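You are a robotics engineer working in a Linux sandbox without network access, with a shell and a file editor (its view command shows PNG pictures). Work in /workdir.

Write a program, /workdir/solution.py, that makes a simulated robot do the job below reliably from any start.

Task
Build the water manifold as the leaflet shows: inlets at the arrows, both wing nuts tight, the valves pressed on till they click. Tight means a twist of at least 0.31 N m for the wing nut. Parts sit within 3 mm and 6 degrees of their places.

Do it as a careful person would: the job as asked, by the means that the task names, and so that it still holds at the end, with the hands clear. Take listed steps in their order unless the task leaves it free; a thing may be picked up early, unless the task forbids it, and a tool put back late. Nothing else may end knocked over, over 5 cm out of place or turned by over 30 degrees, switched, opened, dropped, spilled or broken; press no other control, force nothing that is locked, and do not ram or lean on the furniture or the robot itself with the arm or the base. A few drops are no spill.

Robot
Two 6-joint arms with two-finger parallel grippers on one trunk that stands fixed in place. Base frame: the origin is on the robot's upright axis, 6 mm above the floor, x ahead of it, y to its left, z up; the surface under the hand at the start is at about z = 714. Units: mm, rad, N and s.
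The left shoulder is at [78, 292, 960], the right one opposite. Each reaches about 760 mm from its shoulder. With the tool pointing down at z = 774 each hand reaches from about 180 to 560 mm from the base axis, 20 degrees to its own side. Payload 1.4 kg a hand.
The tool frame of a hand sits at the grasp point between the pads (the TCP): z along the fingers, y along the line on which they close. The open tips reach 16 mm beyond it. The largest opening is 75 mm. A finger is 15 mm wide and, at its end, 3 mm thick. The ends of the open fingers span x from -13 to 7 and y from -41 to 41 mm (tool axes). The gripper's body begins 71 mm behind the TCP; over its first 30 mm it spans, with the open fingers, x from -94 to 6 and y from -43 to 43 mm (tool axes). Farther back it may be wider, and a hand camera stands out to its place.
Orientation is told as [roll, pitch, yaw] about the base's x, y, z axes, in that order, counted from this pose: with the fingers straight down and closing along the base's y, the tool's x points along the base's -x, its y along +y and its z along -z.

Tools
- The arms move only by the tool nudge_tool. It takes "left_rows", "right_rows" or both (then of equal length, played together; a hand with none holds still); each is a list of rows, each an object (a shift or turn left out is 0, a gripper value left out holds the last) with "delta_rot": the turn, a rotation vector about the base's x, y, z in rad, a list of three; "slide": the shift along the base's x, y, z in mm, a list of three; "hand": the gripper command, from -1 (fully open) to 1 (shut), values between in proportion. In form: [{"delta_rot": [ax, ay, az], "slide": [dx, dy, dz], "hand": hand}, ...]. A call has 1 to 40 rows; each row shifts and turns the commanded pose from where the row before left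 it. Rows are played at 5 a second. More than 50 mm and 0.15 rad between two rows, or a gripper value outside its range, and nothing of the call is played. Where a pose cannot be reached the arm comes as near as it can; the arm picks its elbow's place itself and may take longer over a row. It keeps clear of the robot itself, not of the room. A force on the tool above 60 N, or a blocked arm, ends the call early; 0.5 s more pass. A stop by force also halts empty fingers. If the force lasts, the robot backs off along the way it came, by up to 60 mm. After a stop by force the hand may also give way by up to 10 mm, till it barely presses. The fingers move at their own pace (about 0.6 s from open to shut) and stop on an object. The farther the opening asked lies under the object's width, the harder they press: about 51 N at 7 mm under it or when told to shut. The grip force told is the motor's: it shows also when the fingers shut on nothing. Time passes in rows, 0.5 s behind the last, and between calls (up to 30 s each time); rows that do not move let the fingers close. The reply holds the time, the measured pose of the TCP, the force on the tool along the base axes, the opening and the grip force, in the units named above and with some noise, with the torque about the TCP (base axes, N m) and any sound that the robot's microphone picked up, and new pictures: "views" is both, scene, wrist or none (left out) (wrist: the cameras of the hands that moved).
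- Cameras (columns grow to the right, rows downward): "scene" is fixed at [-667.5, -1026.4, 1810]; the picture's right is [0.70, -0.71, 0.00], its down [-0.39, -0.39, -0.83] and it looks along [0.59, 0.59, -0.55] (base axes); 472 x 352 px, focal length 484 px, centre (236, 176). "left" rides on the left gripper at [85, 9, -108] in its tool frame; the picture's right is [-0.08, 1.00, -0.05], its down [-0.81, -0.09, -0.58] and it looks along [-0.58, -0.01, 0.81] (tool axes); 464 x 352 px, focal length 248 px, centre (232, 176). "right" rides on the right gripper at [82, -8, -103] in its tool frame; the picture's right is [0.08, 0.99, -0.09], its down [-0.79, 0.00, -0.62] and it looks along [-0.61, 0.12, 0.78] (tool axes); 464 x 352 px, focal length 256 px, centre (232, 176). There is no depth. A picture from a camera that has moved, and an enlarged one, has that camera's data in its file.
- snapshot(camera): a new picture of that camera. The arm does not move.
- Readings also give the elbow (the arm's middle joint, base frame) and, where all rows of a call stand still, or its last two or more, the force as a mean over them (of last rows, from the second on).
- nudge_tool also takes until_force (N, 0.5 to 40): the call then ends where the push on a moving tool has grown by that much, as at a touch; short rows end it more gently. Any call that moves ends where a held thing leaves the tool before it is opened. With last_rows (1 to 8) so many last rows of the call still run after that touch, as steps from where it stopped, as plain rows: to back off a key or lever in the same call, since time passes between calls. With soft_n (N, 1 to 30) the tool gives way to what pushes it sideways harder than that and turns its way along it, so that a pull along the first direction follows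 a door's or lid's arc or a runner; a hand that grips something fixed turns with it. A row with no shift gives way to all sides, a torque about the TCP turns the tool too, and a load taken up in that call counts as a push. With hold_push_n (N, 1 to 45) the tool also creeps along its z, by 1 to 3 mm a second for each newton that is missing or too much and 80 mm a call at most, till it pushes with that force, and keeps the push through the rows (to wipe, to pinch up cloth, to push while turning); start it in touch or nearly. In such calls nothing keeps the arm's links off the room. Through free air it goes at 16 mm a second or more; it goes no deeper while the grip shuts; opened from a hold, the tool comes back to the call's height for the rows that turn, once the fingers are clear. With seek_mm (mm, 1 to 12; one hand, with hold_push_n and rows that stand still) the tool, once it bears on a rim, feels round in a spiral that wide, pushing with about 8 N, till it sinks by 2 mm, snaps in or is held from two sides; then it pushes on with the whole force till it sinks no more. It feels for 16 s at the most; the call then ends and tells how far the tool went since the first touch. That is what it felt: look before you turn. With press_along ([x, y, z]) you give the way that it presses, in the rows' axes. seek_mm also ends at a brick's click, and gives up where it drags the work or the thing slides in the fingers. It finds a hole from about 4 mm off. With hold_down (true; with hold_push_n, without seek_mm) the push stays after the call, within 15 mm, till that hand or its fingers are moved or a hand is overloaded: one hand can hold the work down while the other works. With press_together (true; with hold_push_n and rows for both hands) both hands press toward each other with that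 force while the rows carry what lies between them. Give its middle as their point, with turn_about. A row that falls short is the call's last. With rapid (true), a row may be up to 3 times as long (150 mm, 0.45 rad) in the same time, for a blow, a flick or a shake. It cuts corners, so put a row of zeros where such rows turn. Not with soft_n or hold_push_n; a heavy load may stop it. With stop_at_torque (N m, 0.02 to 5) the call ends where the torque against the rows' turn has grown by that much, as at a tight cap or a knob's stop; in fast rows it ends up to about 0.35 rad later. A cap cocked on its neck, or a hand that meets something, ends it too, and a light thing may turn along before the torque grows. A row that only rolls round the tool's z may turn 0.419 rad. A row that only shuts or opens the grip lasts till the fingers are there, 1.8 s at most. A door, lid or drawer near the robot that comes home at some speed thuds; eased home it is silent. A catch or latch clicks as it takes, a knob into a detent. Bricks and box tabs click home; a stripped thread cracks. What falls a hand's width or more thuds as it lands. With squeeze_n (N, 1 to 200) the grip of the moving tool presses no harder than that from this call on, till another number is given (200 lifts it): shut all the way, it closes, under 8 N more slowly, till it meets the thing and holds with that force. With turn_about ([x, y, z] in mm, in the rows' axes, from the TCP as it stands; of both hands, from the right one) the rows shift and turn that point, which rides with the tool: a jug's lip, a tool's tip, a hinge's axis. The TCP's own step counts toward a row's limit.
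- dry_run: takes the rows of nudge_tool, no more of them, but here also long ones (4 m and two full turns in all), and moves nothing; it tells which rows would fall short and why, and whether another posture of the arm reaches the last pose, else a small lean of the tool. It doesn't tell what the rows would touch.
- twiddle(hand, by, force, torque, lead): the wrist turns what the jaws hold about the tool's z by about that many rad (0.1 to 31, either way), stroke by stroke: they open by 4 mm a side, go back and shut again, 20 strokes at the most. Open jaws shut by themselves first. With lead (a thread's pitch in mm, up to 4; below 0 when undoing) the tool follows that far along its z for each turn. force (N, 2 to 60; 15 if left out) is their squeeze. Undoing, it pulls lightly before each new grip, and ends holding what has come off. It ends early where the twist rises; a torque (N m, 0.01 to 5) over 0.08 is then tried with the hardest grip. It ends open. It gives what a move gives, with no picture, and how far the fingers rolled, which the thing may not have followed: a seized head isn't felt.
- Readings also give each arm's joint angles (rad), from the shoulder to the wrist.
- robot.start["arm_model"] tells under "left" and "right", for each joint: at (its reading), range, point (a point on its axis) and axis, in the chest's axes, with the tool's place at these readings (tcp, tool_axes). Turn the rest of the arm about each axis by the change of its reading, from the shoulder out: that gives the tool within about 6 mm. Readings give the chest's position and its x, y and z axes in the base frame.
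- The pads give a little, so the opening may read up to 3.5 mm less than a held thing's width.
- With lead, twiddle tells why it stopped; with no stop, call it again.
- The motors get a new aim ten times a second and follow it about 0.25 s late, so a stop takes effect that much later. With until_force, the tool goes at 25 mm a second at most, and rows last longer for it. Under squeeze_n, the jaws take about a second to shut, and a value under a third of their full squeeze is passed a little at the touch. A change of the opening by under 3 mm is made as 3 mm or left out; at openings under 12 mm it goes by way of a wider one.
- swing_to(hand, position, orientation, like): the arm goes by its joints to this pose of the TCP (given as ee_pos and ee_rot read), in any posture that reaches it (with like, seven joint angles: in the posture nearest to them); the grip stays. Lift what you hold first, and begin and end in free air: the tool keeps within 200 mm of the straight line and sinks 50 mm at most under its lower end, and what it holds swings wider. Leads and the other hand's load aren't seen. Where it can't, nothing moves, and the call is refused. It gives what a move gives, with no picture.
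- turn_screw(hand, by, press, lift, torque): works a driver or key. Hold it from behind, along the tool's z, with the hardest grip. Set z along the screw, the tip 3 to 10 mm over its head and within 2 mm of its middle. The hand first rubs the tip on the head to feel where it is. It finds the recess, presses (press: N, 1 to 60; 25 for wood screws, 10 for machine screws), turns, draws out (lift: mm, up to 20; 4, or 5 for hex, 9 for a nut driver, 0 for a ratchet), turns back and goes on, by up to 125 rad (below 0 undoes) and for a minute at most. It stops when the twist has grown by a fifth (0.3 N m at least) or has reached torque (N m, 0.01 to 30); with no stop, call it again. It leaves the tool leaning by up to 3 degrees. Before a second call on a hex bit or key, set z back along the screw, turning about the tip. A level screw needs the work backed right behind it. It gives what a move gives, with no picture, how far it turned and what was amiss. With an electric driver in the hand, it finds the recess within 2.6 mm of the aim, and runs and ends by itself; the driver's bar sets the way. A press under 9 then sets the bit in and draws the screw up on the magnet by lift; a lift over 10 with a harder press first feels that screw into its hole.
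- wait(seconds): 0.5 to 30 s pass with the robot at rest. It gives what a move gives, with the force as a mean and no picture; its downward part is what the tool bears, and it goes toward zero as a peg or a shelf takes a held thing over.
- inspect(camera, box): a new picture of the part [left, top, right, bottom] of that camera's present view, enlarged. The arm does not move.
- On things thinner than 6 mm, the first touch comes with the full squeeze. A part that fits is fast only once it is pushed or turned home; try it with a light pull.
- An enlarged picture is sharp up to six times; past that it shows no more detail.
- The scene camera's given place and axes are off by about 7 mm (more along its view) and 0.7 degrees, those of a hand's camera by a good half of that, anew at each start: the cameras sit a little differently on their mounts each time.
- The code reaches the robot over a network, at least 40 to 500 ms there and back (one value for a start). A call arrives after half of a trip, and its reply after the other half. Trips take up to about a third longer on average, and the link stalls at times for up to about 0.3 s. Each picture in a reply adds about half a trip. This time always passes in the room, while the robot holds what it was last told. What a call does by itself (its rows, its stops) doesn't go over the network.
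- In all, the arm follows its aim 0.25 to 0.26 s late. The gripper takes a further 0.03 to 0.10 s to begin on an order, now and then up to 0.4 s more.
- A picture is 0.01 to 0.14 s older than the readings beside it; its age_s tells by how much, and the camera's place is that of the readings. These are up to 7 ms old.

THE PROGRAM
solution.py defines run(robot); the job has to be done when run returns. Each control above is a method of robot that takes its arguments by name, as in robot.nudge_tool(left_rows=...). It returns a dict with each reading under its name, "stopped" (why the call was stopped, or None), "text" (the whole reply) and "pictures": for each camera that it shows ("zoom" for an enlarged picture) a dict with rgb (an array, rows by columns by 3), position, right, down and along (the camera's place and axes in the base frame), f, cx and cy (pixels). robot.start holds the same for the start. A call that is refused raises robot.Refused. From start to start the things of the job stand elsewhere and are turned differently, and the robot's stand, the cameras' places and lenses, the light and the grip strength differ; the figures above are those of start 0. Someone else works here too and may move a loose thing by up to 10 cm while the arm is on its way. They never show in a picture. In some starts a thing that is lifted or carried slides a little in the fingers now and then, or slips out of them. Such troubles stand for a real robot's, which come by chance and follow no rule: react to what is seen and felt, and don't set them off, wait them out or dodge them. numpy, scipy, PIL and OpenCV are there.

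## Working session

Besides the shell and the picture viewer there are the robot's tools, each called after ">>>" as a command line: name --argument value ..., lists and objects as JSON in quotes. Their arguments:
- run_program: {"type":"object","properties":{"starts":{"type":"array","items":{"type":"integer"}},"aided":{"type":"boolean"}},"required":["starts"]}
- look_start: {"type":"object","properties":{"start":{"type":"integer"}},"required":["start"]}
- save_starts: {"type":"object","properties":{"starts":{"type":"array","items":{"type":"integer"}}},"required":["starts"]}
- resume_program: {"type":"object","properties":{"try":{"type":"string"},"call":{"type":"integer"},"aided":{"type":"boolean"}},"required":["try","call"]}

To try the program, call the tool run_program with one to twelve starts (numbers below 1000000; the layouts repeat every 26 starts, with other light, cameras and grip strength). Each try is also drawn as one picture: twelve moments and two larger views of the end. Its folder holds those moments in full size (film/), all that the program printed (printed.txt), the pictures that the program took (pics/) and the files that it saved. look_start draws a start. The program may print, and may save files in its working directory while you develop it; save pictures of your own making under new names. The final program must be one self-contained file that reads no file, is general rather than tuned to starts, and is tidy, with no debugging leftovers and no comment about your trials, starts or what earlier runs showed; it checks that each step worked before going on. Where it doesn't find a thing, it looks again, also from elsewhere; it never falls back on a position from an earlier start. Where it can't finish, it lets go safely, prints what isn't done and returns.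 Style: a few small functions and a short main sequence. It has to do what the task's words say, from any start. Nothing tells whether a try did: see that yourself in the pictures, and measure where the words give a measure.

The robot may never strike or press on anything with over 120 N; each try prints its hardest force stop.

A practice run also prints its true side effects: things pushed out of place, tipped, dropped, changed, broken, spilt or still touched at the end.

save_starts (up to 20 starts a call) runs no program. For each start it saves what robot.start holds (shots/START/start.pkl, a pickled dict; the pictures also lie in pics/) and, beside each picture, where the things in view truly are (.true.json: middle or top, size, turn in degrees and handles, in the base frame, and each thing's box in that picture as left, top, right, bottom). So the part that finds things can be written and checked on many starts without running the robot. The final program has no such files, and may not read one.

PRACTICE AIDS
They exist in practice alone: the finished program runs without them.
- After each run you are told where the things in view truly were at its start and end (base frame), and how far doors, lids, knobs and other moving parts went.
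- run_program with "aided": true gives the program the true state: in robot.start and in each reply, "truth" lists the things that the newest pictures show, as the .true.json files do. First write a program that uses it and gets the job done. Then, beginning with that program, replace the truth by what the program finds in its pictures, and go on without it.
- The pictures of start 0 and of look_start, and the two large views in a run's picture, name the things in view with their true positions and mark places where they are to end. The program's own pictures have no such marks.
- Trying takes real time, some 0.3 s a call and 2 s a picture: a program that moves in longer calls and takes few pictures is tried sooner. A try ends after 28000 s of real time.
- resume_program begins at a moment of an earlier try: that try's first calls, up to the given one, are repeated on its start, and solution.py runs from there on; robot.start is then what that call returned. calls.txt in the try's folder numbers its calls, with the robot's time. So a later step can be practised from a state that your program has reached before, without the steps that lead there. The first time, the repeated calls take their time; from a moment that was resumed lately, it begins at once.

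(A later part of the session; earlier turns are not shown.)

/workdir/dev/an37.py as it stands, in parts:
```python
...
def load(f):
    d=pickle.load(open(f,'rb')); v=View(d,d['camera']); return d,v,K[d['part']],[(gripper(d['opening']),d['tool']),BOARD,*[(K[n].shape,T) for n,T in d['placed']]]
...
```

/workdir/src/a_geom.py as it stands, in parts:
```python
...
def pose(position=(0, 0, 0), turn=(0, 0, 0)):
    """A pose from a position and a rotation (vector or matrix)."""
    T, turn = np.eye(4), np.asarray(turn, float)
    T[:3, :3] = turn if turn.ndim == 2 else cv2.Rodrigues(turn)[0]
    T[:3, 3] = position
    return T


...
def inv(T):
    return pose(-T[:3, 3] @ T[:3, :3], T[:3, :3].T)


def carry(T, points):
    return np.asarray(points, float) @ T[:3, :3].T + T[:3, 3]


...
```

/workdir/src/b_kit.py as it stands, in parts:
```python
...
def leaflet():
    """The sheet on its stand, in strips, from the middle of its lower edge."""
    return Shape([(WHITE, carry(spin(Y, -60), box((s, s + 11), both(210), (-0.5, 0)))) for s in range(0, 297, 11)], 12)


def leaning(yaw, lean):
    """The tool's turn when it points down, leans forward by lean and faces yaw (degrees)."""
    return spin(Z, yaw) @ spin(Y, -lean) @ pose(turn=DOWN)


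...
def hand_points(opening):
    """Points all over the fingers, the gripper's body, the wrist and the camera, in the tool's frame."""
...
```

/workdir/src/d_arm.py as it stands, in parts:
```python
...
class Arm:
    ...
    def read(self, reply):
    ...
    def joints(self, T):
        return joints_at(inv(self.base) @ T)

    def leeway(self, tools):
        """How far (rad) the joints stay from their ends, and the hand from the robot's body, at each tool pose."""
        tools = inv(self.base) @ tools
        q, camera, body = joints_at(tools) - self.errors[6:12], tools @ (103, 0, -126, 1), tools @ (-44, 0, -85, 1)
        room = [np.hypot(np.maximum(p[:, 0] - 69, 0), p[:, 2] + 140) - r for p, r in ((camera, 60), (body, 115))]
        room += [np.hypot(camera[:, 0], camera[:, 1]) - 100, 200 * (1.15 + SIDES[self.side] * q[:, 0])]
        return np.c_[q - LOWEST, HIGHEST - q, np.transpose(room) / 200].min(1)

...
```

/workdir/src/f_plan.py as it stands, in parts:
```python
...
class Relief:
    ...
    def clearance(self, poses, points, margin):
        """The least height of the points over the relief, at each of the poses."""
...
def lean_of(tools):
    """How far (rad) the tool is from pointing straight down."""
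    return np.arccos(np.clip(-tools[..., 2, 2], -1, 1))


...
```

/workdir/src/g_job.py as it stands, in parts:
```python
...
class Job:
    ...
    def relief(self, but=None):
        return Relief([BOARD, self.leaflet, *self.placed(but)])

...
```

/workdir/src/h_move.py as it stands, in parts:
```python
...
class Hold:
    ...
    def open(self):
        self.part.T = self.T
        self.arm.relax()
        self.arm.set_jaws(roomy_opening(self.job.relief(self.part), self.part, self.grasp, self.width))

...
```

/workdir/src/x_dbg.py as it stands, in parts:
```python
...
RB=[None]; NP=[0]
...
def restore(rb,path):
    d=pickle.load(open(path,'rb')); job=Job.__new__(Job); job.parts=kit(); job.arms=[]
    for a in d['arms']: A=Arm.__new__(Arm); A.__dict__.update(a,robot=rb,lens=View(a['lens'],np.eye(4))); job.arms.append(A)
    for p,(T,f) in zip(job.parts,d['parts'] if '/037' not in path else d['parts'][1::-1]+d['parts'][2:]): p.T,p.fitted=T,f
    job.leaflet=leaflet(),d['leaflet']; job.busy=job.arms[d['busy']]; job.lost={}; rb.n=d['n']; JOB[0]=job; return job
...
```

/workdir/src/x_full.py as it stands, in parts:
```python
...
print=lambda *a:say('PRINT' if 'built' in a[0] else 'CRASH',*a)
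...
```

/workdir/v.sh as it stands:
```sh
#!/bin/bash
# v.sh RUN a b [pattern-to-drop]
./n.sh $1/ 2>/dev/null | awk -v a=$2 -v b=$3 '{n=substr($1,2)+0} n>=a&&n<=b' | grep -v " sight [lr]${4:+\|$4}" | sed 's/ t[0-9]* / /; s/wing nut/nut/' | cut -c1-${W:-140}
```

```bash
cd /workdir && W=150 ./v.sh 052_start133 1421 1700 "sight\|TEXT\|plan " | head -80; cat src/d_arm.py
```

```text
#1421 PUSH blue valve [184.2 -363.9 -4.3 -87.8 16.2 -16.4] [189.9 -295.8 11.5 -136.1 21.8 -111.1] [159.6 -317.3 11.5 -136.1 21.8 -111.1]
#1423 refit blue valve [193.4 -368.3 -0.4 -89.2 17.5 -16.1] d [9.2 -4.4 3.9 -0.9 1.7 0.7] 0.89
#1433 descend failed [-8.9 -0.8 -7.4 -0.2 1.3 0.0]
#1440 search blue valve [203.6 -364.6 2.0 -87.9 16.2 -15.0] 0.77 vis 1.00
#1440 PUSH blue valve [203.6 -364.6 2.0 -87.9 16.2 -15.0] [198.4 -377.6 2.4 133.0 -11.1 79.8] [179.9 -351.0 2.4 133.0 -11.1 79.8]
#1442 refit blue valve [193.2 -370.7 -4.5 -89.2 16.7 -16.1] d [-10.4 -6.1 -6.5 -1.2 0.8 -0.8] 0.94
#1442 PUSH blue valve [193.2 -370.7 -3.7 -89.2 16.7 -16.1] [188.7 -385.3 1.0 132.0 0 90.0] [160.5 -367.5 1.0 132.0 0 90.0]
#1444 refit blue valve [192.7 -370.0 -4.0 -89.2 17.3 -16.1] d [-0.5 0.7 -0.3 0.2 0.6 0.0] 0.98
#1454 search blue valve [202.1 -364.2 1.1 88.5 -31.9 164.2] 0.78 vis 1.00
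#1454 PUSH blue valve [202.1 -364.2 1.1 88.5 -31.9 164.2] [197.9 -378.4 15.4 132.0 0 90.0] [164.0 -366.5 15.4 132.0 0 90.0]
#1456 refit blue valve [192.2 -372.0 -3.5 -89.1 17.5 -16.5] d [-9.9 -7.8 -4.6 47.4 158.6 3.1] 0.98
#1456 PUSH blue valve [192.2 -372.0 -3.8 -89.1 17.5 -16.5] [194.0 -389.1 9.2 124.9 12.4 98.5] [183.0 -348.5 9.2 124.9 12.4 98.5]
#1458 refit blue valve [193.7 -370.0 -6.9 -89.1 17.4 -16.0] d [1.5 1.9 -3.1 0 -0.1 0.4] 0.97
#1473 search blue valve [195.8 -333.4 -1.3 -88.3 17.2 -23.2] 0.79 vis 1.00
#1473 PUSH blue valve [195.8 -333.4 -4.3 -88.3 17.2 -23.2] [185.8 -270.9 9.1 -133.0 11.1 -100.2] [174.8 -309.9 9.1 -133.0 11.1 -100.2]
#1475 refit blue valve [193.4 -334.6 -2.2 -89.2 17.4 -24.2] d [-2.4 -1.2 2.1 -0.7 0.5 -0.8] 0.79
#1485 descend failed [-2.0 0 -2.2 0 0.6 0.0]
#1492 search blue valve [198.3 -332.8 -0.6 -88.2 16.7 -23.0] 0.82 vis 1.00
#1492 PUSH blue valve [198.3 -332.8 -4.3 -88.2 16.7 -23.0] [208.1 -349.1 5.8 133.0 -11.1 79.8] [187.1 -313.2 5.8 133.0 -11.1 79.8]
#1494 refit blue valve [188.0 -338.4 -4.2 -88.7 16.9 -23.3] d [-10.3 -5.6 0.1 -0.3 0.3 -0.1] 0.93
#1511 search blue valve [195.1 -310.3 -1.0 -88.3 17.4 -32.4] 0.81 vis 1.00
#1511 PUSH blue valve [195.1 -310.3 -4.3 -88.3 17.4 -32.4] [186.9 -264.1 2.3 141.0 -9.6 78.4] [171.4 -297.6 2.3 141.0 -9.6 78.4]
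#1513 refit blue valve [187.1 -313.1 -3.7 -88.2 17.5 -32.4] d [-8.0 -2.9 0.6 0.1 0 -0.0] 0.89
#1525 search blue valve [200.1 -302.1 -6.7 -87.0 17.0 -30.8] 0.81 vis 1.00
#1525 PUSH blue valve [200.1 -302.1 -4.3 -87.0 17.0 -30.8] [189.5 -317.9 10.0 133.0 11.1 100.2] [166.4 -291.7 10.0 133.0 11.1 100.2]
#1527 refit blue valve None d None 0.09
#1529 search blue valve [185.5 -307.7 -8.1 -88.0 15.0 -31.9] 0.92 vis 0.99
#1529 PUSH blue valve [185.5 -307.7 -4.3 -88.0 15.0 -31.9] [176.0 -268.3 6.6 141.0 -9.6 78.4] [154.8 -305.0 6.6 141.0 -9.6 78.4]
#1531 refit blue valve [188.5 -306.1 -9.1 -88.3 17.6 -32.7] d [3.0 1.6 -4.8 1.2 2.4 -0.7] 0.89
#1543 search blue valve [197.5 -302.2 -3.3 -88.0 17.5 -32.3] 0.79 vis 1.00
#1543 PUSH blue valve [197.5 -302.2 -4.3 -88.0 17.5 -32.3] [185.5 -264.7 7.6 133.0 11.1 70.2] [166.4 -293.6 7.6 133.0 11.1 70.2]
#1545 refit blue valve [186.4 -305.0 -6.9 -88.1 31.6 -31.6] d [-11.1 -2.8 -2.6 7.3 11.9 0.7] 0.95
#1545 PUSH blue valve [186.4 -305.0 -6.9 -88.1 31.6 -31.6] [201.8 -246.1 5.8 -133.0 11.1 -70.2] [174.5 -271.5 5.8 -133.0 11.1 -70.2]
#1548 refit blue valve [187.4 -304.7 -5.6 -89.2 19.0 -32.1] d [1.0 0.3 1.3 -7.5 -10.1 -0.0] 0.76
#1565 search blue valve [198.8 -303.9 -5.0 -87.1 17.2 -31.9] 0.81 vis 1.00
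#1565 PUSH blue valve [198.8 -303.9 -4.3 -87.1 17.2 -31.9] [190.4 -265.1 8.8 132.0 0 90.0] [167.7 -289.4 8.8 132.0 0 90.0]
#1567 refit blue valve [189.3 -308.3 -6.9 -88.2 62.1 -33.3] d [-9.5 -4.4 -2.6 23.5 38.4 -0.6] 0.93
#1567 PUSH blue valve [189.3 -308.3 -6.9 -88.2 62.1 -33.3] [188.2 -329.9 6.8 133.0 11.1 100.2] [167.4 -293.9 6.8 133.0 11.1 100.2]
#1569 refit blue valve [187.1 -308.9 -6.7 -87.2 15.7 -31.9] d [-2.2 -0.6 0.2 -24.4 -39.6 0.6] 0.94
#1579 search blue valve [200.1 -301.3 -4.2 -87.2 17.4 -34.1] 0.81 vis 1.00
#1579 PUSH blue valve [200.1 -301.3 -4.3 -87.2 17.4 -34.1] [189.7 -316.4 7.8 141.0 -9.6 78.4] [170.1 -285.5 7.8 141.0 -9.6 78.4]
#1581 refit blue valve [184.8 -305.2 -6.6 -87.8 17.4 -34.8] d [-15.3 -3.9 -2.3 -0.4 0.3 -0.6] 0.98
#1581 PUSH blue valve [184.8 -305.2 -4.3 -87.8 17.4 -34.8] [177.5 -268.3 2.4 -140.0 0 -90.0] [161.9 -294.3 2.4 -140.0 0 -90.0]
#1584 refit blue valve [185.3 -303.5 -4.5 -90.2 18.0 -36.0] d [0.5 1.7 -0.2 -1.5 1.9 -0.5] 0.79
#1594 descend failed [1.5 -1.4 4.4 0.1 -0.2 -0.1]
#1601 search blue valve [197.4 -300.8 -4.3 -88.3 17.5 -34.9] 0.80 vis 1.00
#1601 PUSH blue valve [197.4 -300.8 -4.3 -88.3 17.5 -34.9] [182.2 -270.5 12.7 140.0 0 90.0] [166.7 -304.7 12.7 140.0 0 90.0]
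#1603 refit blue valve [185.4 -304.4 -6.3 -88.1 17.5 -35.2] d [-11.9 -3.6 -2.0 0.1 -0.1 -0.4] 0.96
#1603 PUSH blue valve [185.4 -304.4 -4.3 -88.1 17.5 -35.2] [194.1 -331.2 6.2 -133.0 11.1 -70.2] [158.3 -317.3 6.2 -133.0 11.1 -70.2]
#1606 refit blue valve [188.5 -304.3 -5.7 -88.7 18.9 -34.4] d [3.1 0.1 -1.4 0.3 1.5 1.0] 0.78
#1616 search blue valve [197.7 -302.2 -3.4 -88.0 17.6 -34.8] 0.80 vis 1.00
#1616 PUSH blue valve [197.7 -302.2 -4.3 -88.0 17.6 -34.8] [187.2 -262.7 13.8 132.0 0 90.0] [171.7 -299.8 13.8 132.0 0 90.0]
#1618 refit blue valve [189.6 -304.9 -6.3 -87.8 31.7 -34.6] d [-8.1 -2.7 -2.0 8.2 11.5 0.0] 0.98
#1630 search blue valve [210.4 -312.0 -5.6 -86.9 16.9 -30.1] 0.79 vis 1.00
#1630 PUSH blue valve [210.4 -312.0 -4.3 -86.9 16.9 -30.1] [204.7 -332.0 8.7 132.0 0 90.0] [181.2 -304.7 8.7 132.0 0 90.0]
#1632 refit blue valve [196.1 -321.3 -5.7 -87.9 17.4 -31.5] d [-14.3 -9.3 -1.4 -0.5 0.9 -1.1] 0.97
#1632 PUSH blue valve [196.1 -321.3 -4.3 -87.9 17.4 -31.5] [182.2 -287.2 3.4 -136.1 21.8 -111.1] [174.1 -316.7 3.4 -136.1 21.8 -111.1]
#1634 refit blue valve [194.6 -315.7 -5.1 -90.1 18.9 -33.4] d [-1.6 5.6 -0.8 -1.0 2.4 -1.2] 0.73
#1649 search blue valve [210.7 -311.6 -7.4 -86.4 16.8 -29.2] 0.79 vis 1.00
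#1649 PUSH blue valve [210.7 -311.6 -4.3 -86.4 16.8 -29.2] [198.0 -259.6 9.0 -124.9 12.4 -98.5] [197.5 -299.9 9.0 -124.9 12.4 -98.5]
#1651 refit blue valve [201.7 -313.2 -7.2 -87.8 17.1 -31.1] d [-9.0 -1.6 -2.9 -1.0 0.9 -1.5] 0.81
#1663 search blue valve [211.6 -317.6 -7.5 -86.9 17.0 -26.1] 0.80 vis 1.00
#1663 PUSH blue valve [211.6 -317.6 -4.3 -86.9 17.0 -26.1] [196.4 -333.5 10.2 -133.0 11.1 -100.2] [176.1 -300.1 10.2 -133.0 11.1 -100.2]
#1665 refit blue valve [201.2 -321.4 -5.1 -89.6 17.9 -28.8] d [-10.4 -3.8 -0.8 -1.9 2.0 -1.9] 0.79
#1675 search blue valve [215.0 -317.6 -5.5 -87.2 16.4 -26.8] 0.80 vis 1.00
#1675 PUSH blue valve [215.0 -317.6 -4.3 -87.2 16.4 -26.8] [195.5 -293.4 12.3 132.0 0 90.0] [180.0 -322.8 12.3 132.0 0 90.0]
#1677 refit blue valve [202.9 -321.3 -6.4 -88.5 16.2 -28.4] d [-12.1 -3.7 -2.1 -1.2 0.4 -1.2] 0.97
#1677 CRASH Trouble('a blue valve could not be fitted') 


# ---------------------------------------------------------------- the arms

SIDES = {"left": 1, "right": -1}
WRIST = np.array([-44.0, 0, -166])
UPPER_ARM, FOREARM, CRANK, WRIST_LINK = 264.0, 252.2, 0.2405, 74.5
LOWEST = np.array([-2.0, -1.2, 0.50, -1.46, -1.40, -1.98])
HIGHEST = np.array([2.0, 1.9, 2.90, 1.48, 1.40, 1.98])
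FRICTION = np.array([[12, 27, 17, 15, 14, 15], [10, 23, 13, 12, 15, 14]]) / 1000    # rad of lag, going down and up
STIFFNESS = np.array([80, 80, 80, 10, 10, 10]) * 1000    # N mm / rad
BACKLASH = np.array([0.0034, 0.0015, 0.0004, 0.0011, 0.0022, 0.0017])


def joints_at(T):
    """The six joint angles that put the TCP at T (one pose or a stack of them, seen from the shoulder)."""
    x, z = T[..., :3, 0], T[..., :3, 2]
    wrist = T[..., :3, 3] + T[..., :3, :3] @ WRIST
    ahead = unit(wrist * [1, 1, 0])
    across = np.cross(Z, ahead)
    link = np.arctan2(np.vecdot(z, ahead), z[..., 2]) % (2 * np.pi)
    out, up = np.vecdot(wrist, ahead) - 20 - WRIST_LINK * np.sin(link), wrist[..., 2] - WRIST_LINK * np.cos(link)
    bend = np.arccos(np.clip((out ** 2 + up ** 2 - UPPER_ARM ** 2 - FOREARM ** 2) / (2 * UPPER_ARM * FOREARM), -1, 1))
    shoulder = np.arctan2(out, up) - np.arctan2(FOREARM * np.sin(bend), UPPER_ARM + FOREARM * np.cos(bend))
    pivot = unit(np.cross(across, z))
    return np.stack([np.arctan2(ahead[..., 1], ahead[..., 0]), shoulder, bend + CRANK, link - shoulder - bend - CRANK,
                     np.arcsin(np.clip(np.vecdot(z, across), -1, 1)),
                     np.arctan2(np.vecdot(x, np.cross(z, pivot)), np.vecdot(x, pivot))], -1)


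def tool_at(q):
    """The pose of the TCP at the joint angles q, seen from the shoulder."""
    ahead, across = np.array([[np.cos(q[0]), np.sin(q[0]), 0], [-np.sin(q[0]), np.cos(q[0]), 0]])
    upper, fore, link = (np.sin(a) * ahead + np.cos(a) * Z for a in (q[1], q[1] + q[2] - CRANK, q[1:4].sum()))
    z, pivot = np.cos(q[4]) * link + np.sin(q[4]) * across, np.cross(across, link)
    x = np.cos(q[5]) * pivot + np.sin(q[5]) * np.cross(z, pivot)
    axes = np.c_[x, np.cross(z, x), z]
    return pose(20 * ahead + UPPER_ARM * upper + FOREARM * fore + WRIST_LINK * link - axes @ WRIST, axes)


def compliance(q, tip):
    """How far the joints' commands must lead for each N and N mm with which the point tip of the tool is to bear."""
    return jacobian_of(lambda joints: tool_at(joints) @ tip, q) / STIFFNESS


def sag(q):
    """What the arm's weight bends into its joints, unseen by the motors."""
    lean = np.cos(q[4]) * np.sin(q[1:4].sum())
    return 0.004 * np.array([0, np.sin(q[1]), np.sin(q[1] + q[2] - CRANK), lean + np.tanh(20 * lean) / 2, 0, 0])


def arc(start, goal, lift=0.0):
    """A path between two sets of joint angles, on which the shoulder rises by lift (rad)."""
    count = int(max(np.abs((goal - start) / [0.07, 0.07, 0.09, 0.12, 0.12, 0.12]).max(), 1) + lift / 0.025) + 1
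    share = np.arange(1, count + 1)[:, None] / count
    return start + (goal - start) * (3 - 2 * share) * share ** 2 - lift * np.sin(np.pi * share) * np.eye(6)[1]


class Arm:
    """One arm with its camera. Its poses are in the job's frame, corrected by every sight of the backboard.

    errors holds what is amiss with the shoulder's pose (6), the joints' readings (6) and the camera's turn (3), and
    doubt is their covariance. shunned lists postures that have been tried on the present part.
    """

    def __init__(self, robot, side):
        self.robot, self.side, self.origin = robot, side, np.array([60, 300 * SIDES[side], 960])
        self.shoulder, self.errors, self.slack, self.motors = pose(self.origin), np.zeros(15), 0, None
        self.doubt = np.diag(np.repeat([50, 0.012, 0.1, 0.015, 0.05, 0.006], [3, 2, 1, 3, 3, 3]) ** 2)
        self.friction, self.lead, self.load, self.shunned, self.news = FRICTION.copy(), FRICTION, 0, [], ""
        self.read(robot.start)
        self.aim = self.reading
        picture = robot.start["pictures"][side]
        axes = Rotation.from_matrix(np.c_[picture["right"], picture["down"], picture["along"]]).as_matrix()
        self.lens = View(picture, np.eye(4))
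        self.mount = inv(self.reading) @ pose(picture["position"] - self.origin, axes)

    def read(self, reply):
        self.reply, self.opening = reply, reply[self.side + "_opening"]
        self.force, self.torque = (np.array(reply[self.side + key]) for key in ("_contact_force", "_ft_torque"))
        turn = Rotation.from_euler("xyz", reply[self.side + "_ee_rot"]).as_matrix()
        self.reading = pose(reply[self.side + "_ee_pos"] - self.origin, turn @ DOWN)
        motors = joints_at(self.reading)
        step = motors - (motors if self.motors is None else self.motors)
        self.motors, self.slack = motors, np.clip(self.slack - step, -BACKLASH, BACKLASH)
        drift = (np.abs(step).max() + 0.05) * (5e-7 + 0.0025 * self.errors[6:12] @ self.errors[6:12])
        self.doubt[6:12, 6:12] += np.diag(drift * np.repeat([1, 4], 3))

    def joints_with(self, errors):
        return self.motors + errors[6:12] + sag(self.motors) + self.slack

    def camera_with(self, errors):
        tool = moved(self.shoulder, errors[:6]) @ tool_at(self.joints_with(errors))
        return tool @ pose(turn=errors[12:]) @ self.mount

    base = property(lambda self: moved(self.shoulder, self.errors[:6]))
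    q = property(lambda self: self.joints_with(self.errors))
    tool = property(lambda self: self.base @ tool_at(self.q))
    camera = property(lambda self: self.camera_with(self.errors))

    def joints(self, T):
        return joints_at(inv(self.base) @ T)

    def leeway(self, tools):
        """How far (rad) the joints stay from their ends, and the hand from the robot's body, at each tool pose."""
        tools = inv(self.base) @ tools
        q, camera, body = joints_at(tools) - self.errors[6:12], tools @ (103, 0, -126, 1), tools @ (-44, 0, -85, 1)
        room = [np.hypot(np.maximum(p[:, 0] - 69, 0), p[:, 2] + 140) - r for p, r in ((camera, 60), (body, 115))]
        room += [np.hypot(camera[:, 0], camera[:, 1]) - 100, 200 * (1.15 + SIDES[self.side] * q[:, 0])]
        return np.c_[q - LOWEST, HIGHEST - q, np.transpose(room) / 200].min(1)

    def learn(self, true, seen, information):
        """Kalman update of the arm's errors, from a thing's true pose and the one at which it was seen."""
        camera, before, noise = true @ inv(seen) @ self.camera, self.errors, np.linalg.inv(information)
        noise += np.diag(np.repeat([0.1, 0.001], 3) ** 2)
        for _ in range(3):
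            back = inv(self.camera) @ true
            J = jacobian_of(lambda errors: self.camera_with(errors) @ back, self.errors)
            gain = self.doubt @ J.T @ np.linalg.inv(J @ self.doubt @ J.T + noise)
            self.errors = before + gain @ (between(true, camera @ back) + J @ (self.errors - before))
        self.doubt = self.doubt - gain @ J @ self.doubt

    def play(self, aims, hand=None, **options):
        """Send the commanded pose through aims. Tells whether all rows were played."""
        rows, stride = [], 3 if options.get("rapid") else 1
        for aim in aims:
            step = between(self.aim, aim)
            count = int(max(np.linalg.norm(step[:3]) / 48, np.linalg.norm(step[3:]) / 0.145) / stride) + 1
            rows += [{"slide": (step[:3] / count).tolist(), "delta_rot": (step[3:] / count).tolist()}] * count
            self.aim = aim
        if hand is not None:
            rows[0] = dict(rows[0], hand=hand)
        for first in range(0, len(rows), 40):
            self.read(self.robot.nudge_tool(**{self.side + "_rows": rows[first:first + 40]}, **options))
            self.news = self.reply["text"]
            if self.reply["stopped"] or "out of reach" in self.news:
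                self.relax()
                if "left the tool" in self.news:
                    raise Slipped
                return False
        return True

    def relax(self):
        """Command the very pose that the motors have reached."""
        position, orientation, like = (self.reply[self.side + key] for key in ("_ee_pos", "_ee_rot", "_joint angles"))
        self.aim = self.reading
        with contextlib.suppress(self.robot.Refused):
            self.read(self.robot.swing_to(hand=self.side, position=position, orientation=orientation, like=like))

    def drive(self, path, free=True, **options):
        """Follow a path of joint angles to a gentle stop, each joint commanded ahead by what it needs to get moving."""
        start, aims, way = self.q, [], np.zeros(6)
        passed, (last, end) = start, [start, *path][-2:]
        for q in [*path[:-1], *(last + share * (end - last) for share in (0.6, 0.87, 1, 1))]:
            going = np.abs(q - passed) > 0.0008
            way, passed = np.where(going, np.sign(q - passed), way), np.where(going, q, passed)
            lead = way * np.where(way > 0, self.lead[1], self.lead[0])
            lift = self.load * compliance(q, np.eye(4))[2] if self.load else 0
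            aims.append(tool_at(q + lead + lift - self.errors[6:12] - sag(q)))
        done = self.play(aims, **options)
        if done and free:
            self.adapt(way, start, end)
        return done

    def adapt(self, way, start, end):
        """Learn the joints' friction and the load from how far a move through free air fell short of its end."""
        own = (way > 0) * 1, range(6)
        lag, usual = self.lead[own] + way * (end - self.q), self.friction[own]
        went = way * (self.q - start) > 0.001
        self.friction[own] += 0.15 * went * (np.clip(lag, 0.6 * FRICTION[own], 1.5 * FRICTION[own]) - usual)
        self.load *= np.clip(1 - 20 * (end - self.q)[1], 0.7, 1.4)
        self.lead = np.where(way == 0, self.lead, 0.9 * self.friction)
        stuck = (way != 0) & ~went
        self.lead[own] = np.clip(lag + 0.07 * usual * stuck, np.where(went, 0.7, 0.9) * usual, 1.5 * usual)

    def line(self, goal, pace, **options):
        """Go straight to a pose, pace mm a row."""
        start = self.tool
        step = between(start, goal)
        count = int(max(np.linalg.norm(step[:3]) / pace, np.linalg.norm(step[3:]) / (0.004 * pace))) + 1
        tools = np.array([moved(start, step * (i + 1) / count) for i in range(count)])
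        return self.drive(self.joints(tools), **options)

    def move(self, goal):
        return self.drive(arc(self.q, goal))

    def descend(self, goal, within):
        """Come down to within so many mm of a pose; where the joints stick or slip too much, rise and try again."""
        for attempt in range(4):
            if attempt == 2:
                self.relax()
            if attempt:
                self.line(raised(goal, 12), 6)
            self.line(goal, 4)
            if gap(self.tool, goal)[0] < within + 0.3 * attempt:
                return True
        return False

    def bear(self, T, point, loads, **options):
        """With the tool at the pose T, bear on a point with one load after another (N and N mm)."""
        q, turn = self.joints(T), np.kron(np.eye(2), self.base[:3, :3])
        return self.drive(q + loads @ turn @ compliance(q, inv(T) @ pose(point)), free=False, **options)

    def set_jaws(self, opening, **options):
        if abs(opening - self.opening) > 2:
            self.load = 0
            self.play([self.aim], hand=float(np.clip(1 - opening / 37.5, -1, 1)), **options)

    def picture(self, point=None, span=None):
        """The camera's view; with a point, the part of it that shows span mm around that point, enlarged."""
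        if point is None:
            return View(self.robot.snapshot(camera=self.side)["pictures"][self.side], self.camera)
        point, size = carry(inv(self.camera), point), self.lens.size
        part = size * np.clip(span * self.lens.f / max(point[2], 1) / size[1], 1 / 6, 1)
        corner = np.clip(self.lens.project(point) - part / 2, 0, size - part)
        reply = self.robot.inspect(camera=self.side, box=[*map(float, corner), *map(float, corner + part)])
        return View(reply["pictures"]["zoom"], self.camera)
```

View /workdir/runs/052_start133/film.png

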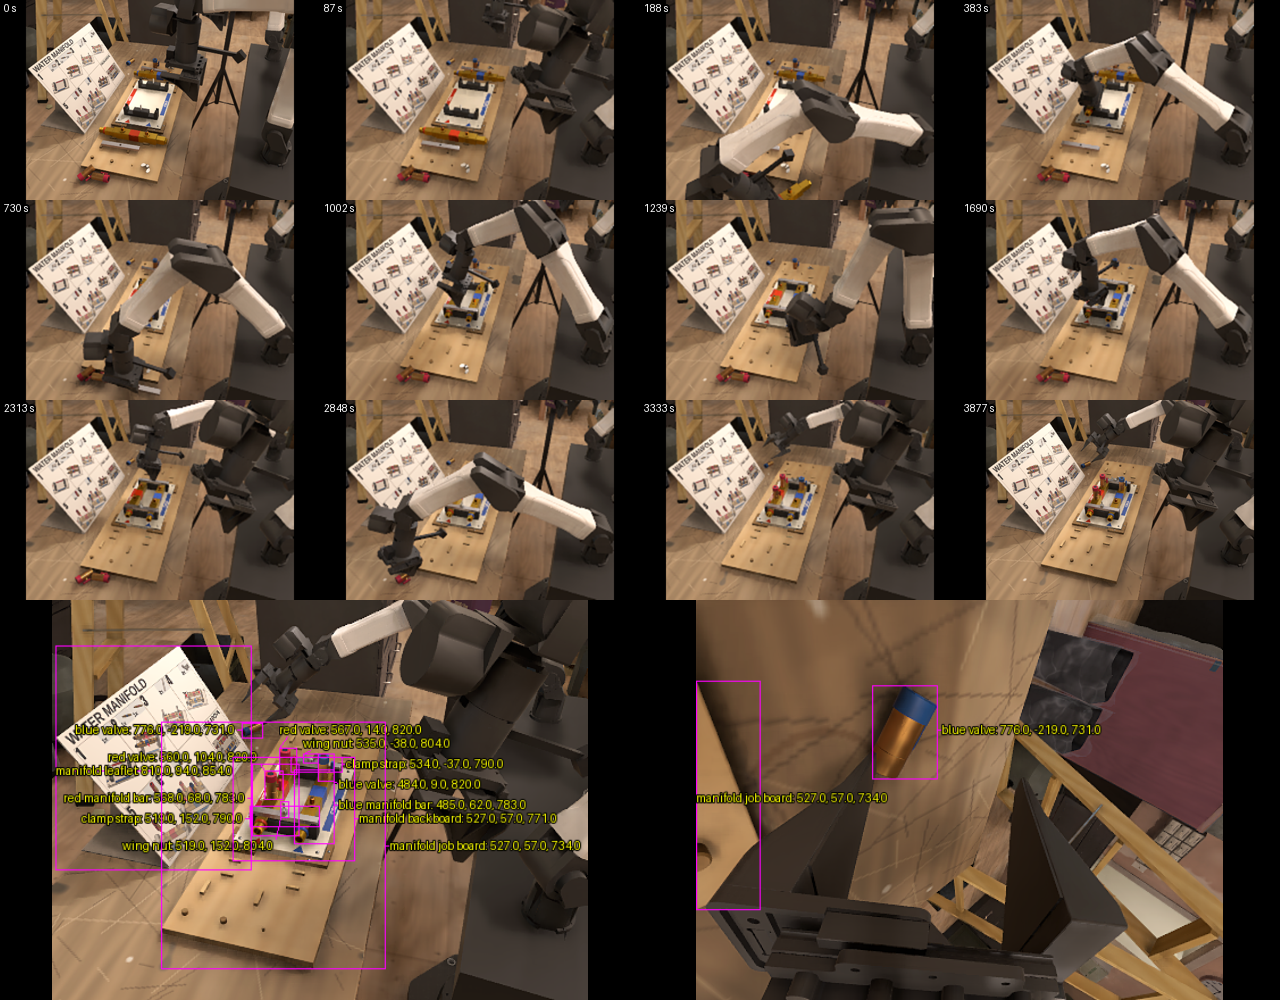

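```bash
cd /workdir && cat src/b_kit.py
```

```text
# ---------------------------------------------------------------- the kit
# The job's frame has its origin under the middle of the backboard, x towards the HOT label, y towards the arrows.

# Materials, and roughly how each looks beside wood. Edges against a VAGUE solid are left out of every fit.
WOOD, WHITE, BLACK, STEEL, RED, BLUE, BRASS, COPPER, VAGUE, FINGER, GREY, BORE, MIRROR, FAR_STEEL = range(14)
TONE_AXES = np.array([(1 / 3, 1 / 3, 1 / 3), (1.5, -1.5, 0), (-0.75, -0.75, 1.5)])    # light, red, blue
TONES = np.array([(0, 0, 0), (0.6, -0.3, 0.6), (-0.8, -0.3, 0.6), (0, -0.3, 0.6), (-0.4, 1.2, 0.1), (-0.3, -0.9, 1.5),
                  (-0.1, 0, -0.6), (0, 0.4, -0.2), (0, 0, 0), (-0.6, -0.3, 0.6), (0.1, -0.3, 0.6), (-0.9, -0.3, 0.6),
                  (np.nan,) * 3, (np.nan,) * 3])
TABLE, BAR_SEAT, STRAP_SEAT, NUT_SEAT, VALVE_SEAT, THREAD_START, STUD_TOP = -15.0, 22.8, 48.8, 58.8, 58.5, 65.0, 69.8
BAR_X, BRACKET_Y, STUB_Y, TABLE_EDGE = {RED: 42.0, BLUE: -42.0}, 95.2, 45.0, -200.0
DOWN = np.diag([-1.0, 1, -1])
WING_SPAN, WING_WIDTH, HUB, BAR_WIDTH = 36, 10, 14.8, 30
WING_HEIGHT = {90: 7.4, 119: 4.7}    # how high the wing tips are when a nut lies tipped over by so many degrees
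SQUEEZE = 12    # N; a harder grip would shoot a nut that is held by its wing tips out of the fingers
PLAY = 8    # how much wider than a part the jaws open round it
SHUT = -PLAY    # the width that stands for shut jaws


def along_x(corners):
    return corners[:, [2, 0, 1]]


def beam(x, half_width, z, chamfer):
    low, high = z
    return np.vstack([box(x, both(half_width), (low + chamfer, high - chamfer)), box(x, both(half_width - chamfer), z)])


def bracket(y):
    """The solids of a bracket: its foot, the middle block with the stud, and the two forked posts."""
    span = (y - 12, y + 12)
    solids = [(BLACK, box(both(68), span, (16, 26.8))),
              (BLACK, np.vstack([box(both(30.5), span, (16, 45)), box(both(27.5), (y - 9, y + 9), (48,))])),
              (GREY, lathe([(3.05, 47), (3.05, STUD_TOP - 0.6), (2.45, STUD_TOP)], 0, y, 16))]
    for s in both(1):
        solids += [(BLACK, box((s * 53.9, s * 68), span, (16, 47.6)))]
        solids += [(BLACK, box((s * 57.1, s * 68), (y + k * 8.55, y + k * 12), (46.6, 56.6))) for k in both(1)]
    return solids


def backboard():
    """The white board with its labels, arrows, screws and brackets."""
    solids = [(WOOD, box(both(130), both(360), (-0.1, 0))), (VAGUE, box(both(89.6), both(149.4), (0, 15))),
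              (WHITE, box(both(89.8), both(149.6), (15, 16)))]
    for s, colour in ((-1, BLUE), (1, RED)):
        x, paint = BAR_X[colour], (15, 16.05)
        arrow = np.vstack([box((x,), (127,), paint), box((x - 11.2, x + 11.2), (147.2,), paint)])
        solids += [(colour, box((s * 70, s * 86.1), both(75.2), paint)), (colour, arrow), *bracket(s * BRACKET_Y)]
        solids += [(GREY, lathe([(4.1, 15), (4.1, 16.3)], u * 78.1, s * 138.1, 8)) for u in both(1)]
    return Shape(solids, 4)


def bar(colour):
    solids = [(colour, beam(both(18.1), 15.05, (-0.05, 30.05), 1.8)),
              (BRASS, along_x(lathe([(10.5, -112.2), (10.5, -118.5)], 0, 15, 6))),
              (colour, along_x(lathe([(13, 112.2), (13, 118)], 0, 15))),
              (BRASS, along_x(lathe([(10.5, 118), (10.5, 135)], 0, 15)))]
    for s in both(1):
        body = np.vstack([beam((s * 18.1, s * 80.2), 15, (0, 30), 1.8), box((s * 82,), both(13.2), (1.8, 28.2))])
        solids += [(BRASS, body), (BRASS, beam((s * 82, s * 112.2), 11, (4, 26), 1.4)),
                   (BRASS, lathe([(12, 30), (12, 32)], s * STUB_Y)),
                   (COPPER, lathe([(6.1, 32), (6.1, 45.4), (4.5, 47)], s * STUB_Y)),
                   (BORE, lathe([(3.7, 46), (3.7, 47.05)], s * STUB_Y))]
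    return Shape(solids, 2.5)


def strap():
    return Shape([(STEEL, box(both(68), both(7.95), (0, 10))), (WOOD, lathe([(3.75, 9), (3.75, 10.05)]))], 2)


def wing_nut():
    wing = [(5.7, 9), (10.7, 18.7), (15.7, 18.8), (17.9, 12), (14.8, 4.9), (6, 1)]
    return Shape([(STEEL, lathe([(7.35, 0.1), (7.35, 8.85)])), (MIRROR, lathe([(3.5, 0), (3.5, 9)]))]
                 + [(STEEL, np.array([(s * r, y, z) for r, z in wing for y in both(1.85)])) for s in both(1)], 1)


def valve(colour):
    handle = np.vstack([beam((17.3, 20.8), 4.3, (17.4, 42.7), 1), box((16.3, 21.8), both(3.3), (18.4, 41.7))])
    return Shape([(BRASS, lathe([(10.35, 0), (10.8, 0.45), (10.8, 40)])), (BORE, lathe([(6.2, -0.05), (6.2, 1)])),
                  (colour, lathe([(11.9, 40), (11.9, 53), (10.9, 54)])), (BORE, lathe([(6.4, 53), (6.4, 54.05)])),
                  (BRASS, along_x(lathe([(3.75, 5), (3.75, 16.3)], 0, 28, 12))), (colour, handle)], 1.5)


def gripper(opening, material=VAGUE, margin=1.5):
    """The fingers and the body behind them in the tool's frame, grown by a margin."""
    solids, inner, outer = [(VAGUE, box((-96, 10), both(75), (-43, -100)))], opening / 2 - margin, opening / 2 + margin
    for s in both(1):
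        tip, middle, root = (box((x - margin, 5.6 + margin), (s * (inner + 0.3), s * (outer + y)), (z,))
                             for x, y, z in ((-5.6, 2.7, 16 + margin), (-27, 7.8, -12), (-60, 22, -45)))
        solids += [(material, np.vstack([tip, middle])), (material, np.vstack([middle, root]))]
    return Shape(solids, 2 if material == FINGER else 50)


def fixtures():
    """The job board with its cleats, guides, rails and pegs."""
    solids = [box(both(130), both(360), (TABLE, 0))]
    for s, u in itertools.product(both(1), both(1)):
        solids += [box((u * 40, u * 102), (s * 100, s * 162), (0, 10)),
                   box((-4.5 + u * 62.5, 19.5 + u * 62.5), (s * 184, s * 226), (0, 9)),
                   box((41 + u * 50, 49 + u * 50), (s * 245, s * 279), (0, 8)),
                   lathe([(6, 0), (6, 12)], 70 + u * 35, s * 320, 8), lathe([(2.5, 0), (2.5, 10)], -35, s * 320, 8)]
    return Shape([(WOOD, corners) for corners in solids], 100)


def leaflet():
    """The sheet on its stand, in strips, from the middle of its lower edge."""
    return Shape([(WHITE, carry(spin(Y, -60), box((s, s + 11), both(210), (-0.5, 0)))) for s in range(0, 297, 11)], 12)


def leaning(yaw, lean):
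    """The tool's turn when it points down, leans forward by lean and faces yaw (degrees)."""
    return spin(Z, yaw) @ spin(Y, -lean) @ pose(turn=DOWN)


def pinches(width, places, yaws, leans, depths):
    """Grasps across a width, as (tool pose, width, cost); the fingertips go a depth past the place."""
    return [(pose(place) @ leaning(yaw, lean) @ pose((depth / 3 - 0.5, 0, depth - 16)), width, 0.5 * i + 0.4 * k)
            for i, place in enumerate(places) for yaw in yaws for lean in leans for k, depth in enumerate(depths)]


def end_pinches(width, middle, rolls, depth):
    """Grasps of a lying part by its two ends."""
    return [(pose(middle * Z) @ spin(Z, roll) @ spin(X, -90) @ tool, width, 2)
            for roll in rolls for tool, _, _ in pinches(width, [(0, 0, 0)], (0, 180), (0,), (depth,))]


def wing_pinches():
    """Grasps of a lying wing nut by both wing tips or else across one wing, with the fingertips down on the table."""
    grasps = []
    for side, yaw, lean, pitch in itertools.product((0, 180), (90, 270), range(-35, 41, 5), WING_HEIGHT):
        touch = np.interp(lean, (-35, -20, 0, 20, 40), (-6, -4, 0, 2.5, 4.5))
        low = max((x - touch) * np.sin(rad(lean)) for x in both(5.6))
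        tool = pose((0, 0, low + 0.2 - WING_HEIGHT[pitch])) @ leaning(yaw, lean) @ pose((-touch, 0, -16))
        lying, cost = pose(12 * Z) @ spin(Z, side) @ spin(X, -pitch), max(lean - 10, 0) / 25 + (pitch > 90)
        grasps.append((lying @ tool, WING_SPAN, cost))
        if lean in (0, 15, 30):
            wings = [pose((s * 13.2, -3, 0)) @ spin(Z, s * 25) for s in both(1)]
            grasps += [(lying @ wing @ tool, WING_WIDTH, cost + 2) for wing in wings]
    return grasps


class Part:
    """A loose part.

    It is spotted by its colour at the point mark, and counts as found when that share of its outline shows.
    stances are the ways in which it may lie; rests are those in which it may be left, each with a tilt from which it
    falls into the stance. slant is how far the hand may well lean while it fits the part, turns are those about its
    upright axis that it may make unseen, and blur is how much of a roll about its length its outline fails to show.
    """

    def __init__(self, name, shape, weight, colour, mark, share, stances, grasps, rests, slant=25, turns=(0,), blur=0):
        self.name, self.shape, self.weight, self.colour, self.mark = name, shape, weight, colour, np.array(mark, float)
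        centred = [S @ pose(-self.mark) for S in stances]
        self.stances = [raised(S, -carry(S, shape.points)[:, 2].min()) for S in centred]
        low, high = shape.points.min(0), shape.points.max(0)
        self.middle, self.size = (low + high) / 2, np.linalg.norm(high - low)
        free = [g for g in grasps if shape.clearance(inv(g[0]), hand_points(g[1] + PLAY)).min() > 1.5]
        self.grasps, self.widths, self.costs = map(np.array, zip(*free))
        self.share, self.rests, self.slant, self.blur = share, rests, slant, blur
        self.turns = [spin(Z, turn) for turn in turns]
        self.T, self.fitted, self.astray = None, False, False


@functools.cache
def hand_points(opening):
    """Points all over the fingers, the gripper's body, the wrist and the camera, in the tool's frame."""
    points = [box((-97, -70), both(opening / 2 + 50), (-63,)),
              box(np.linspace(-97, 9, 6), np.linspace(-54, 54, 6), (-67,)), box((-97, -44, 9), (-54, 0, 54), (-100,)),
              box((-84, -4), both(38), (-150, -205)), box((62, 92, 122), (-32, 0, 32), (-90, -150))]
    finger = (-5.6, -27, -60, -85), (2.7, 7.8, 22, 22), (0, 1, 3, 3)
    for z in (16, 11, 5, -3, -12, -22, -33, -45, -60):
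        back, thick, margin = (np.interp(-z, (-16, 12, 45, 60), values) for values in finger)
        along = np.linspace(back - margin, 5.6 + margin, 3 + int(-back / 20))
        points += [box(along, (s * opening / 2, s * (opening / 2 + thick + margin)), (z,)) for s in both(1)]
    return np.vstack(points)


def bar_part(name, colour):
    grasps = (pinches(BAR_WIDTH, [(x, 0, 15) for x in (0, 15, -15)], (0, 180), range(-35, 51, 5), (10, 5))
              + pinches(BAR_WIDTH, [(0, 0, 15)], (0, 180), range(140, 221, 10), (2,))
              + end_pinches(BAR_WIDTH, 15, [*range(-40, 41, 10), *range(140, 221, 10)], 2))
    return Part(name, bar(colour), weight=4, colour=colour, mark=(0, 0, 20), share=0.62, grasps=grasps,
                stances=[spin(X, roll) for roll in (0, 90, -90, 45, -45, 135, -135, 180)],
                rests=[(0, 0)] * 4 + [(0, 35), (0, -35)] * 2 + [(1, 35), (2, -35)], blur=3)


def strap_part():
    grasps = pinches(16, [(x, 0, 5) for x in (0, 15, -15, 30, -30)], (0, 180), range(-35, 51, 5), (3.5, 2, 0.5))
    return Part("strap", strap(), weight=0.8, colour=STEEL, mark=(0, 0, 5), share=0.8, grasps=grasps,
                stances=[np.eye(4), spin(X, 90)], rests=[(0, 0)], blur=9)


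def nut_part():
    grasps = pinches(HUB, [(0, 0, 5)], (0, 180), range(-20, 36, 5), (3, 1.5)) + wing_pinches()
    return Part("wing nut", wing_nut(), weight=0.2, colour=STEEL, mark=(0, 0, 9), share=0.55, grasps=grasps,
                stances=[np.eye(4), *(spin(X, 90) @ spin(Z, roll) for roll in (0, 18, -18)), spin(X, 119)],
                rests=[*((0, tilt) for tilt in (15, -15, 30, -30, 22, -22)), (1, 0), (2, 0), (3, 0)],
                slant=18, turns=range(-45, 46, 15))


def valve_part(name, colour):
    around, sideways = range(0, 360, 15), (-130, -110, -90, -70, 70, 90, 110, 130)
    grasps = (pinches(23.8, [(0, 0, 46), (0, 0, 51)], around, range(-130, 131, 10), (6,))
              + pinches(21.6, [(0, 0, 30), (0, 0, 8)], around, sideways, (6, 3))
              + end_pinches(54, 27, range(0, 360, 10), 7))
    lying = [spin(Y, -tilt) @ spin(Z, side * roll)
             for tilt, roll in ((88, 107), (88, 55), (65, 107), (115, 107)) for side in both(1)]
    return Part(name, valve(colour), weight=1.3, colour=colour, mark=(0, 0, 45), share=0.7, grasps=grasps,
                stances=[np.eye(4), *lying, spin(Y, -88), spin(Y, 180)],
                rests=[(stance, 0) for stance in (0, 0, 0, 0, 0, 1, 2, 3, 4, 9)], turns=around)


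def kit():
    """The ten parts, in the leaflet's order."""
    return [bar_part("red bar", RED), bar_part("blue bar", BLUE), strap_part(), strap_part(), nut_part(), nut_part(),
            valve_part("red valve", RED), valve_part("red valve", RED),
            valve_part("blue valve", BLUE), valve_part("blue valve", BLUE)]


BOARD, FIXTURES = (backboard(), np.eye(4)), (fixtures(), np.eye(4))
```

```bash
cd /workdir && cat dev/t30.py dev/off.py dev/ed.py; cat s.py
```

```text
exec(open('/workdir/dev/off.py').read()); say=lambda *a:0
job=restore(RB[0],'/workdir/runs/049_start133/d/cp_9.pkl'); p=[p for p in job.parts if not p.fitted][0]
P=lambda v:pose(v[:3],Rotation.from_euler('xyz',v[3:],degrees=True).as_matrix())
for v in ([184.2,-363.9,-4.3,-87.8,16.2,-16.4],[179.5,-422,-4,-88.5,16.6,11.3]):
    p.T=P(v); print('valve',carry(p.T,[[0,0,0],[0,0,54],[20,0,30]]).round())
    for k in range(3):
        arm,T=best_push(job,p,k); print([carry(t,16*Z).round().tolist() for t in T],'lean %.0f'%np.degrees(lean_of(T[0])),arm.leeway(T).round(2))
# offline: load solution.py with a fake robot
import sys,os,types,time
os.makedirs('/tmp/off',exist_ok=True); os.chdir('/tmp/off')
exec(compile(open('/workdir/solution.py').read(),'/workdir/solution.py','exec'))
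RB[0]=types.SimpleNamespace(n=0,t=0)
import builtins; print=note=builtins.print; sys.tracebacklimit=4
def sub(f,a,b):
    f='/workdir/src/'+f; s=open(f).read(); assert s.count(a)==1,(f,s.count(a),a); open(f,'w').write(s.replace(a,b,1))
def swap(f,name,new):
    """replace a top-level def/class"""
    import re
    f='/workdir/src/'+f; s=open(f).read(); m=re.search(r'^(def|class) %s\b.*?(?=^\n\n\S|\Z)'%name,s,re.S|re.M); assert m,name
    open(f,'w').write(s[:m.start()]+new.strip('\n')+'\n'+s[m.end():] if new else s[:m.start()]+s[m.end()+2:])
import sys,glob,re,collections
# s.py 037 -> one line per start
for d in sorted(glob.glob('/workdir/runs/%s*'%sys.argv[1]),key=lambda d:int(d.split('start')[1])):
    L=open(d+'/notes.txt').read().split('\n'); L=[l for l in L if l]
    c=lambda p:[l.split()[0][1:] for l in L if re.search(p,l)]
    end=[l for l in L if 'CRASH' in l or ' END' in l]
    out=[d.split('/')[-1],'fit %d'%len(c('FITTED')),'takes %d'%len(c(r"take .*\('"))]
    for n,p in(('notake',r'take .*None'),('norefit','refit.* None d'),('reach','out of reach'),('stop','TEXT.*(stopped|blocked)'),('heard',r'heard: (?!snap \[)'),('noins','insert False'),('nopress','press False'),('miss','stroke.*None'),('slip','left the tool|SLIP')):
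        x=c(p)
        if x: out.append('%s:%s'%(n,','.join(x[:5])+('+%d'%(len(x)-5) if len(x)>5 else '')))
    print(*out,'|',end[0][:110] if end else 'NO END')
```

```bash
cd /workdir && cat > dev/t31.py <<'E'
exec(open('/workdir/dev/off.py').read()); say=lambda *a:0
job=restore(RB[0],'/workdir/runs/049_start133/d/cp_9.pkl'); p=[p for p in job.parts if not p.fitted][0]
P=lambda v:pose(v[:3],Rotation.from_euler('xyz',v[3:],degrees=True).as_matrix())
arm=job.arms[1]; print(arm.base[:3,3].round(), job.arms[0].base[:3,3].round(), job.leaflet[1][:3,3].round())
rel=job.relief(p)
for v in ([192.5,-368.4,-4.3,-89,16.2,-16.4],[168.4,-351.2,-4.3,-89,17,-16],[185.3,-303.5,-4.5,-89,18.0,-36.0]):
    p.T=P(v); print('valve',carry(p.T,[[0,0,0],[0,0,54],[20,0,30]]).round().tolist())
    T=p.T@p.grasps; ok=(T[:,2,2]<-0.0)&(np.abs(T[:,2,1])<.5)
    lee=arm.leeway(T)
    for i in np.argsort(-np.where(ok,lee,-9))[:6]:
        t=T[i]; w=inv(arm.base)@t
        print(p.widths[i],'lean %.0f'%np.degrees(lean_of(t)),'lee %.2f'%lee[i],arm.joints(t).round(2),'clear %.1f'%rel.clearance(t[None],hand_points(p.widths[i]+8),1)[0],'reach %.0f'%np.linalg.norm(w[:2,3]))
# max reach at table height by lean
for lean in range(0,90,10):
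    for side in (0,):
        r=np.arange(300,800); T=np.array([pose((arm.base[0,3]+x,arm.base[1,3],-4))@leaning(0,lean) for x in r]); l=arm.leeway(T)
        print(lean,r[l>0].max() if (l>0).any() else None, 'clear %.1f'%rel.clearance(T[-1:],hand_points(62),1)[0])
E
python3 dev/t31.py 2>&1 | tail -40; python3 - <<'E'
import pickle
d=pickle.load(open('/workdir/shots/0/start.pkl','rb')); 
for j in d['arm_model']['right']['joints'] if 'joints' in d['arm_model']['right'] else [d['arm_model']['right']]: print(str(j)[:200])
E
```

```text
[-503. -318.  221.] [-451.  289.  226.] [182.   4.  -8.]
valve [[192.0, -368.0, -4.0], [208.0, -317.0, -3.0], [220.0, -345.0, -9.0]]
54.0 lean 74 lee 0.53 [ 0.15  1.43  1.04 -0.59 -0.31  0.12] clear -95.7 reach 693
54.0 lean 64 lee 0.51 [ 0.14  1.42  0.89 -0.25 -0.27  0.17] clear -71.8 reach 693
54.0 lean 84 lee 0.45 [ 0.16  1.51  1.07 -0.88 -0.33  0.06] clear -116.8 reach 693
54.0 lean 54 lee 0.07 [ 0.13  1.56  0.45  0.22 -0.23  0.2 ] clear -45.8 reach 693
21.6 lean 16 lee -0.14 [-0.02  1.55  0.24  1.63  0.07  1.71] clear 3.0 reach 701
21.6 lean 16 lee -0.14 [-0.02  1.56  0.24  1.63  0.07  1.71] clear 0.1 reach 700
valve [[168.0, -351.0, -4.0], [184.0, -299.0, -3.0], [195.0, -328.0, -10.0]]
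54.0 lean 63 lee 0.65 [ 0.17  1.31  1.12 -0.35 -0.29  0.18] clear -69.8 reach 668
54.0 lean 73 lee 0.62 [ 0.18  1.34  1.24 -0.68 -0.33  0.13] clear -105.8 reach 668
54.0 lean 53 lee 0.48 [ 0.16  1.36  0.86  0.03 -0.24  0.22] clear -43.7 reach 669
54.0 lean 83 lee 0.40 [ 0.19  1.42  1.26 -0.97 -0.36  0.07] clear -115.2 reach 668
21.6 lean 17 lee -0.14 [-0.    1.56  0.24  1.64  0.07  1.72] clear 2.8 reach 676
21.6 lean 17 lee -0.14 [-0.    1.56  0.24  1.64  0.07  1.72] clear -0.1 reach 675
valve [[185.0, -304.0, -4.0], [217.0, -260.0, -4.0], [218.0, -291.0, -10.0]]
21.6 lean 48 lee 0.16 [ 0.11  1.48  0.54  0.34  0.33 -0.97] clear -6.4 reach 682
54.0 lean 82 lee 0.13 [ 0.35  1.72  0.51 -0.44 -0.85  0.19] clear -120.0 reach 696
21.6 lean 48 lee 0.10 [ 0.11  1.52  0.48  0.37  0.33 -0.97] clear -9.0 reach 684
54.0 lean 72 lee -0.03 [ 0.33  1.71  0.35 -0.02 -0.79  0.36] clear -91.7 reach 696
21.6 lean 48 lee -0.08 [-0.01  1.51  0.69  0.2   0.42  2.08] clear -24.2 reach 683
21.6 lean 48 lee -0.08 [-0.    1.53  0.65  0.21  0.41  2.08] clear -40.6 reach 685
0 490 clear -5.0
10 532 clear -5.7
20 575 clear -6.0
30 617 clear -5.7
40 655 clear -4.9
50 689 clear -24.6
60 716 clear -49.7
70 735 clear -72.9
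80 744 clear -98.1
{'at': [-0.37717, 0.43406, 0.0, 1.41005, 1.28421, 1.58005, -0.36076], 'range': [[-2.58309, 3.01942], [-1.53589, 2.05949], [0.0, 0.0], [0.03491, 3.05433], [-1.53589, 1.53589], [0.03491, 3.10669], [-2.0
```

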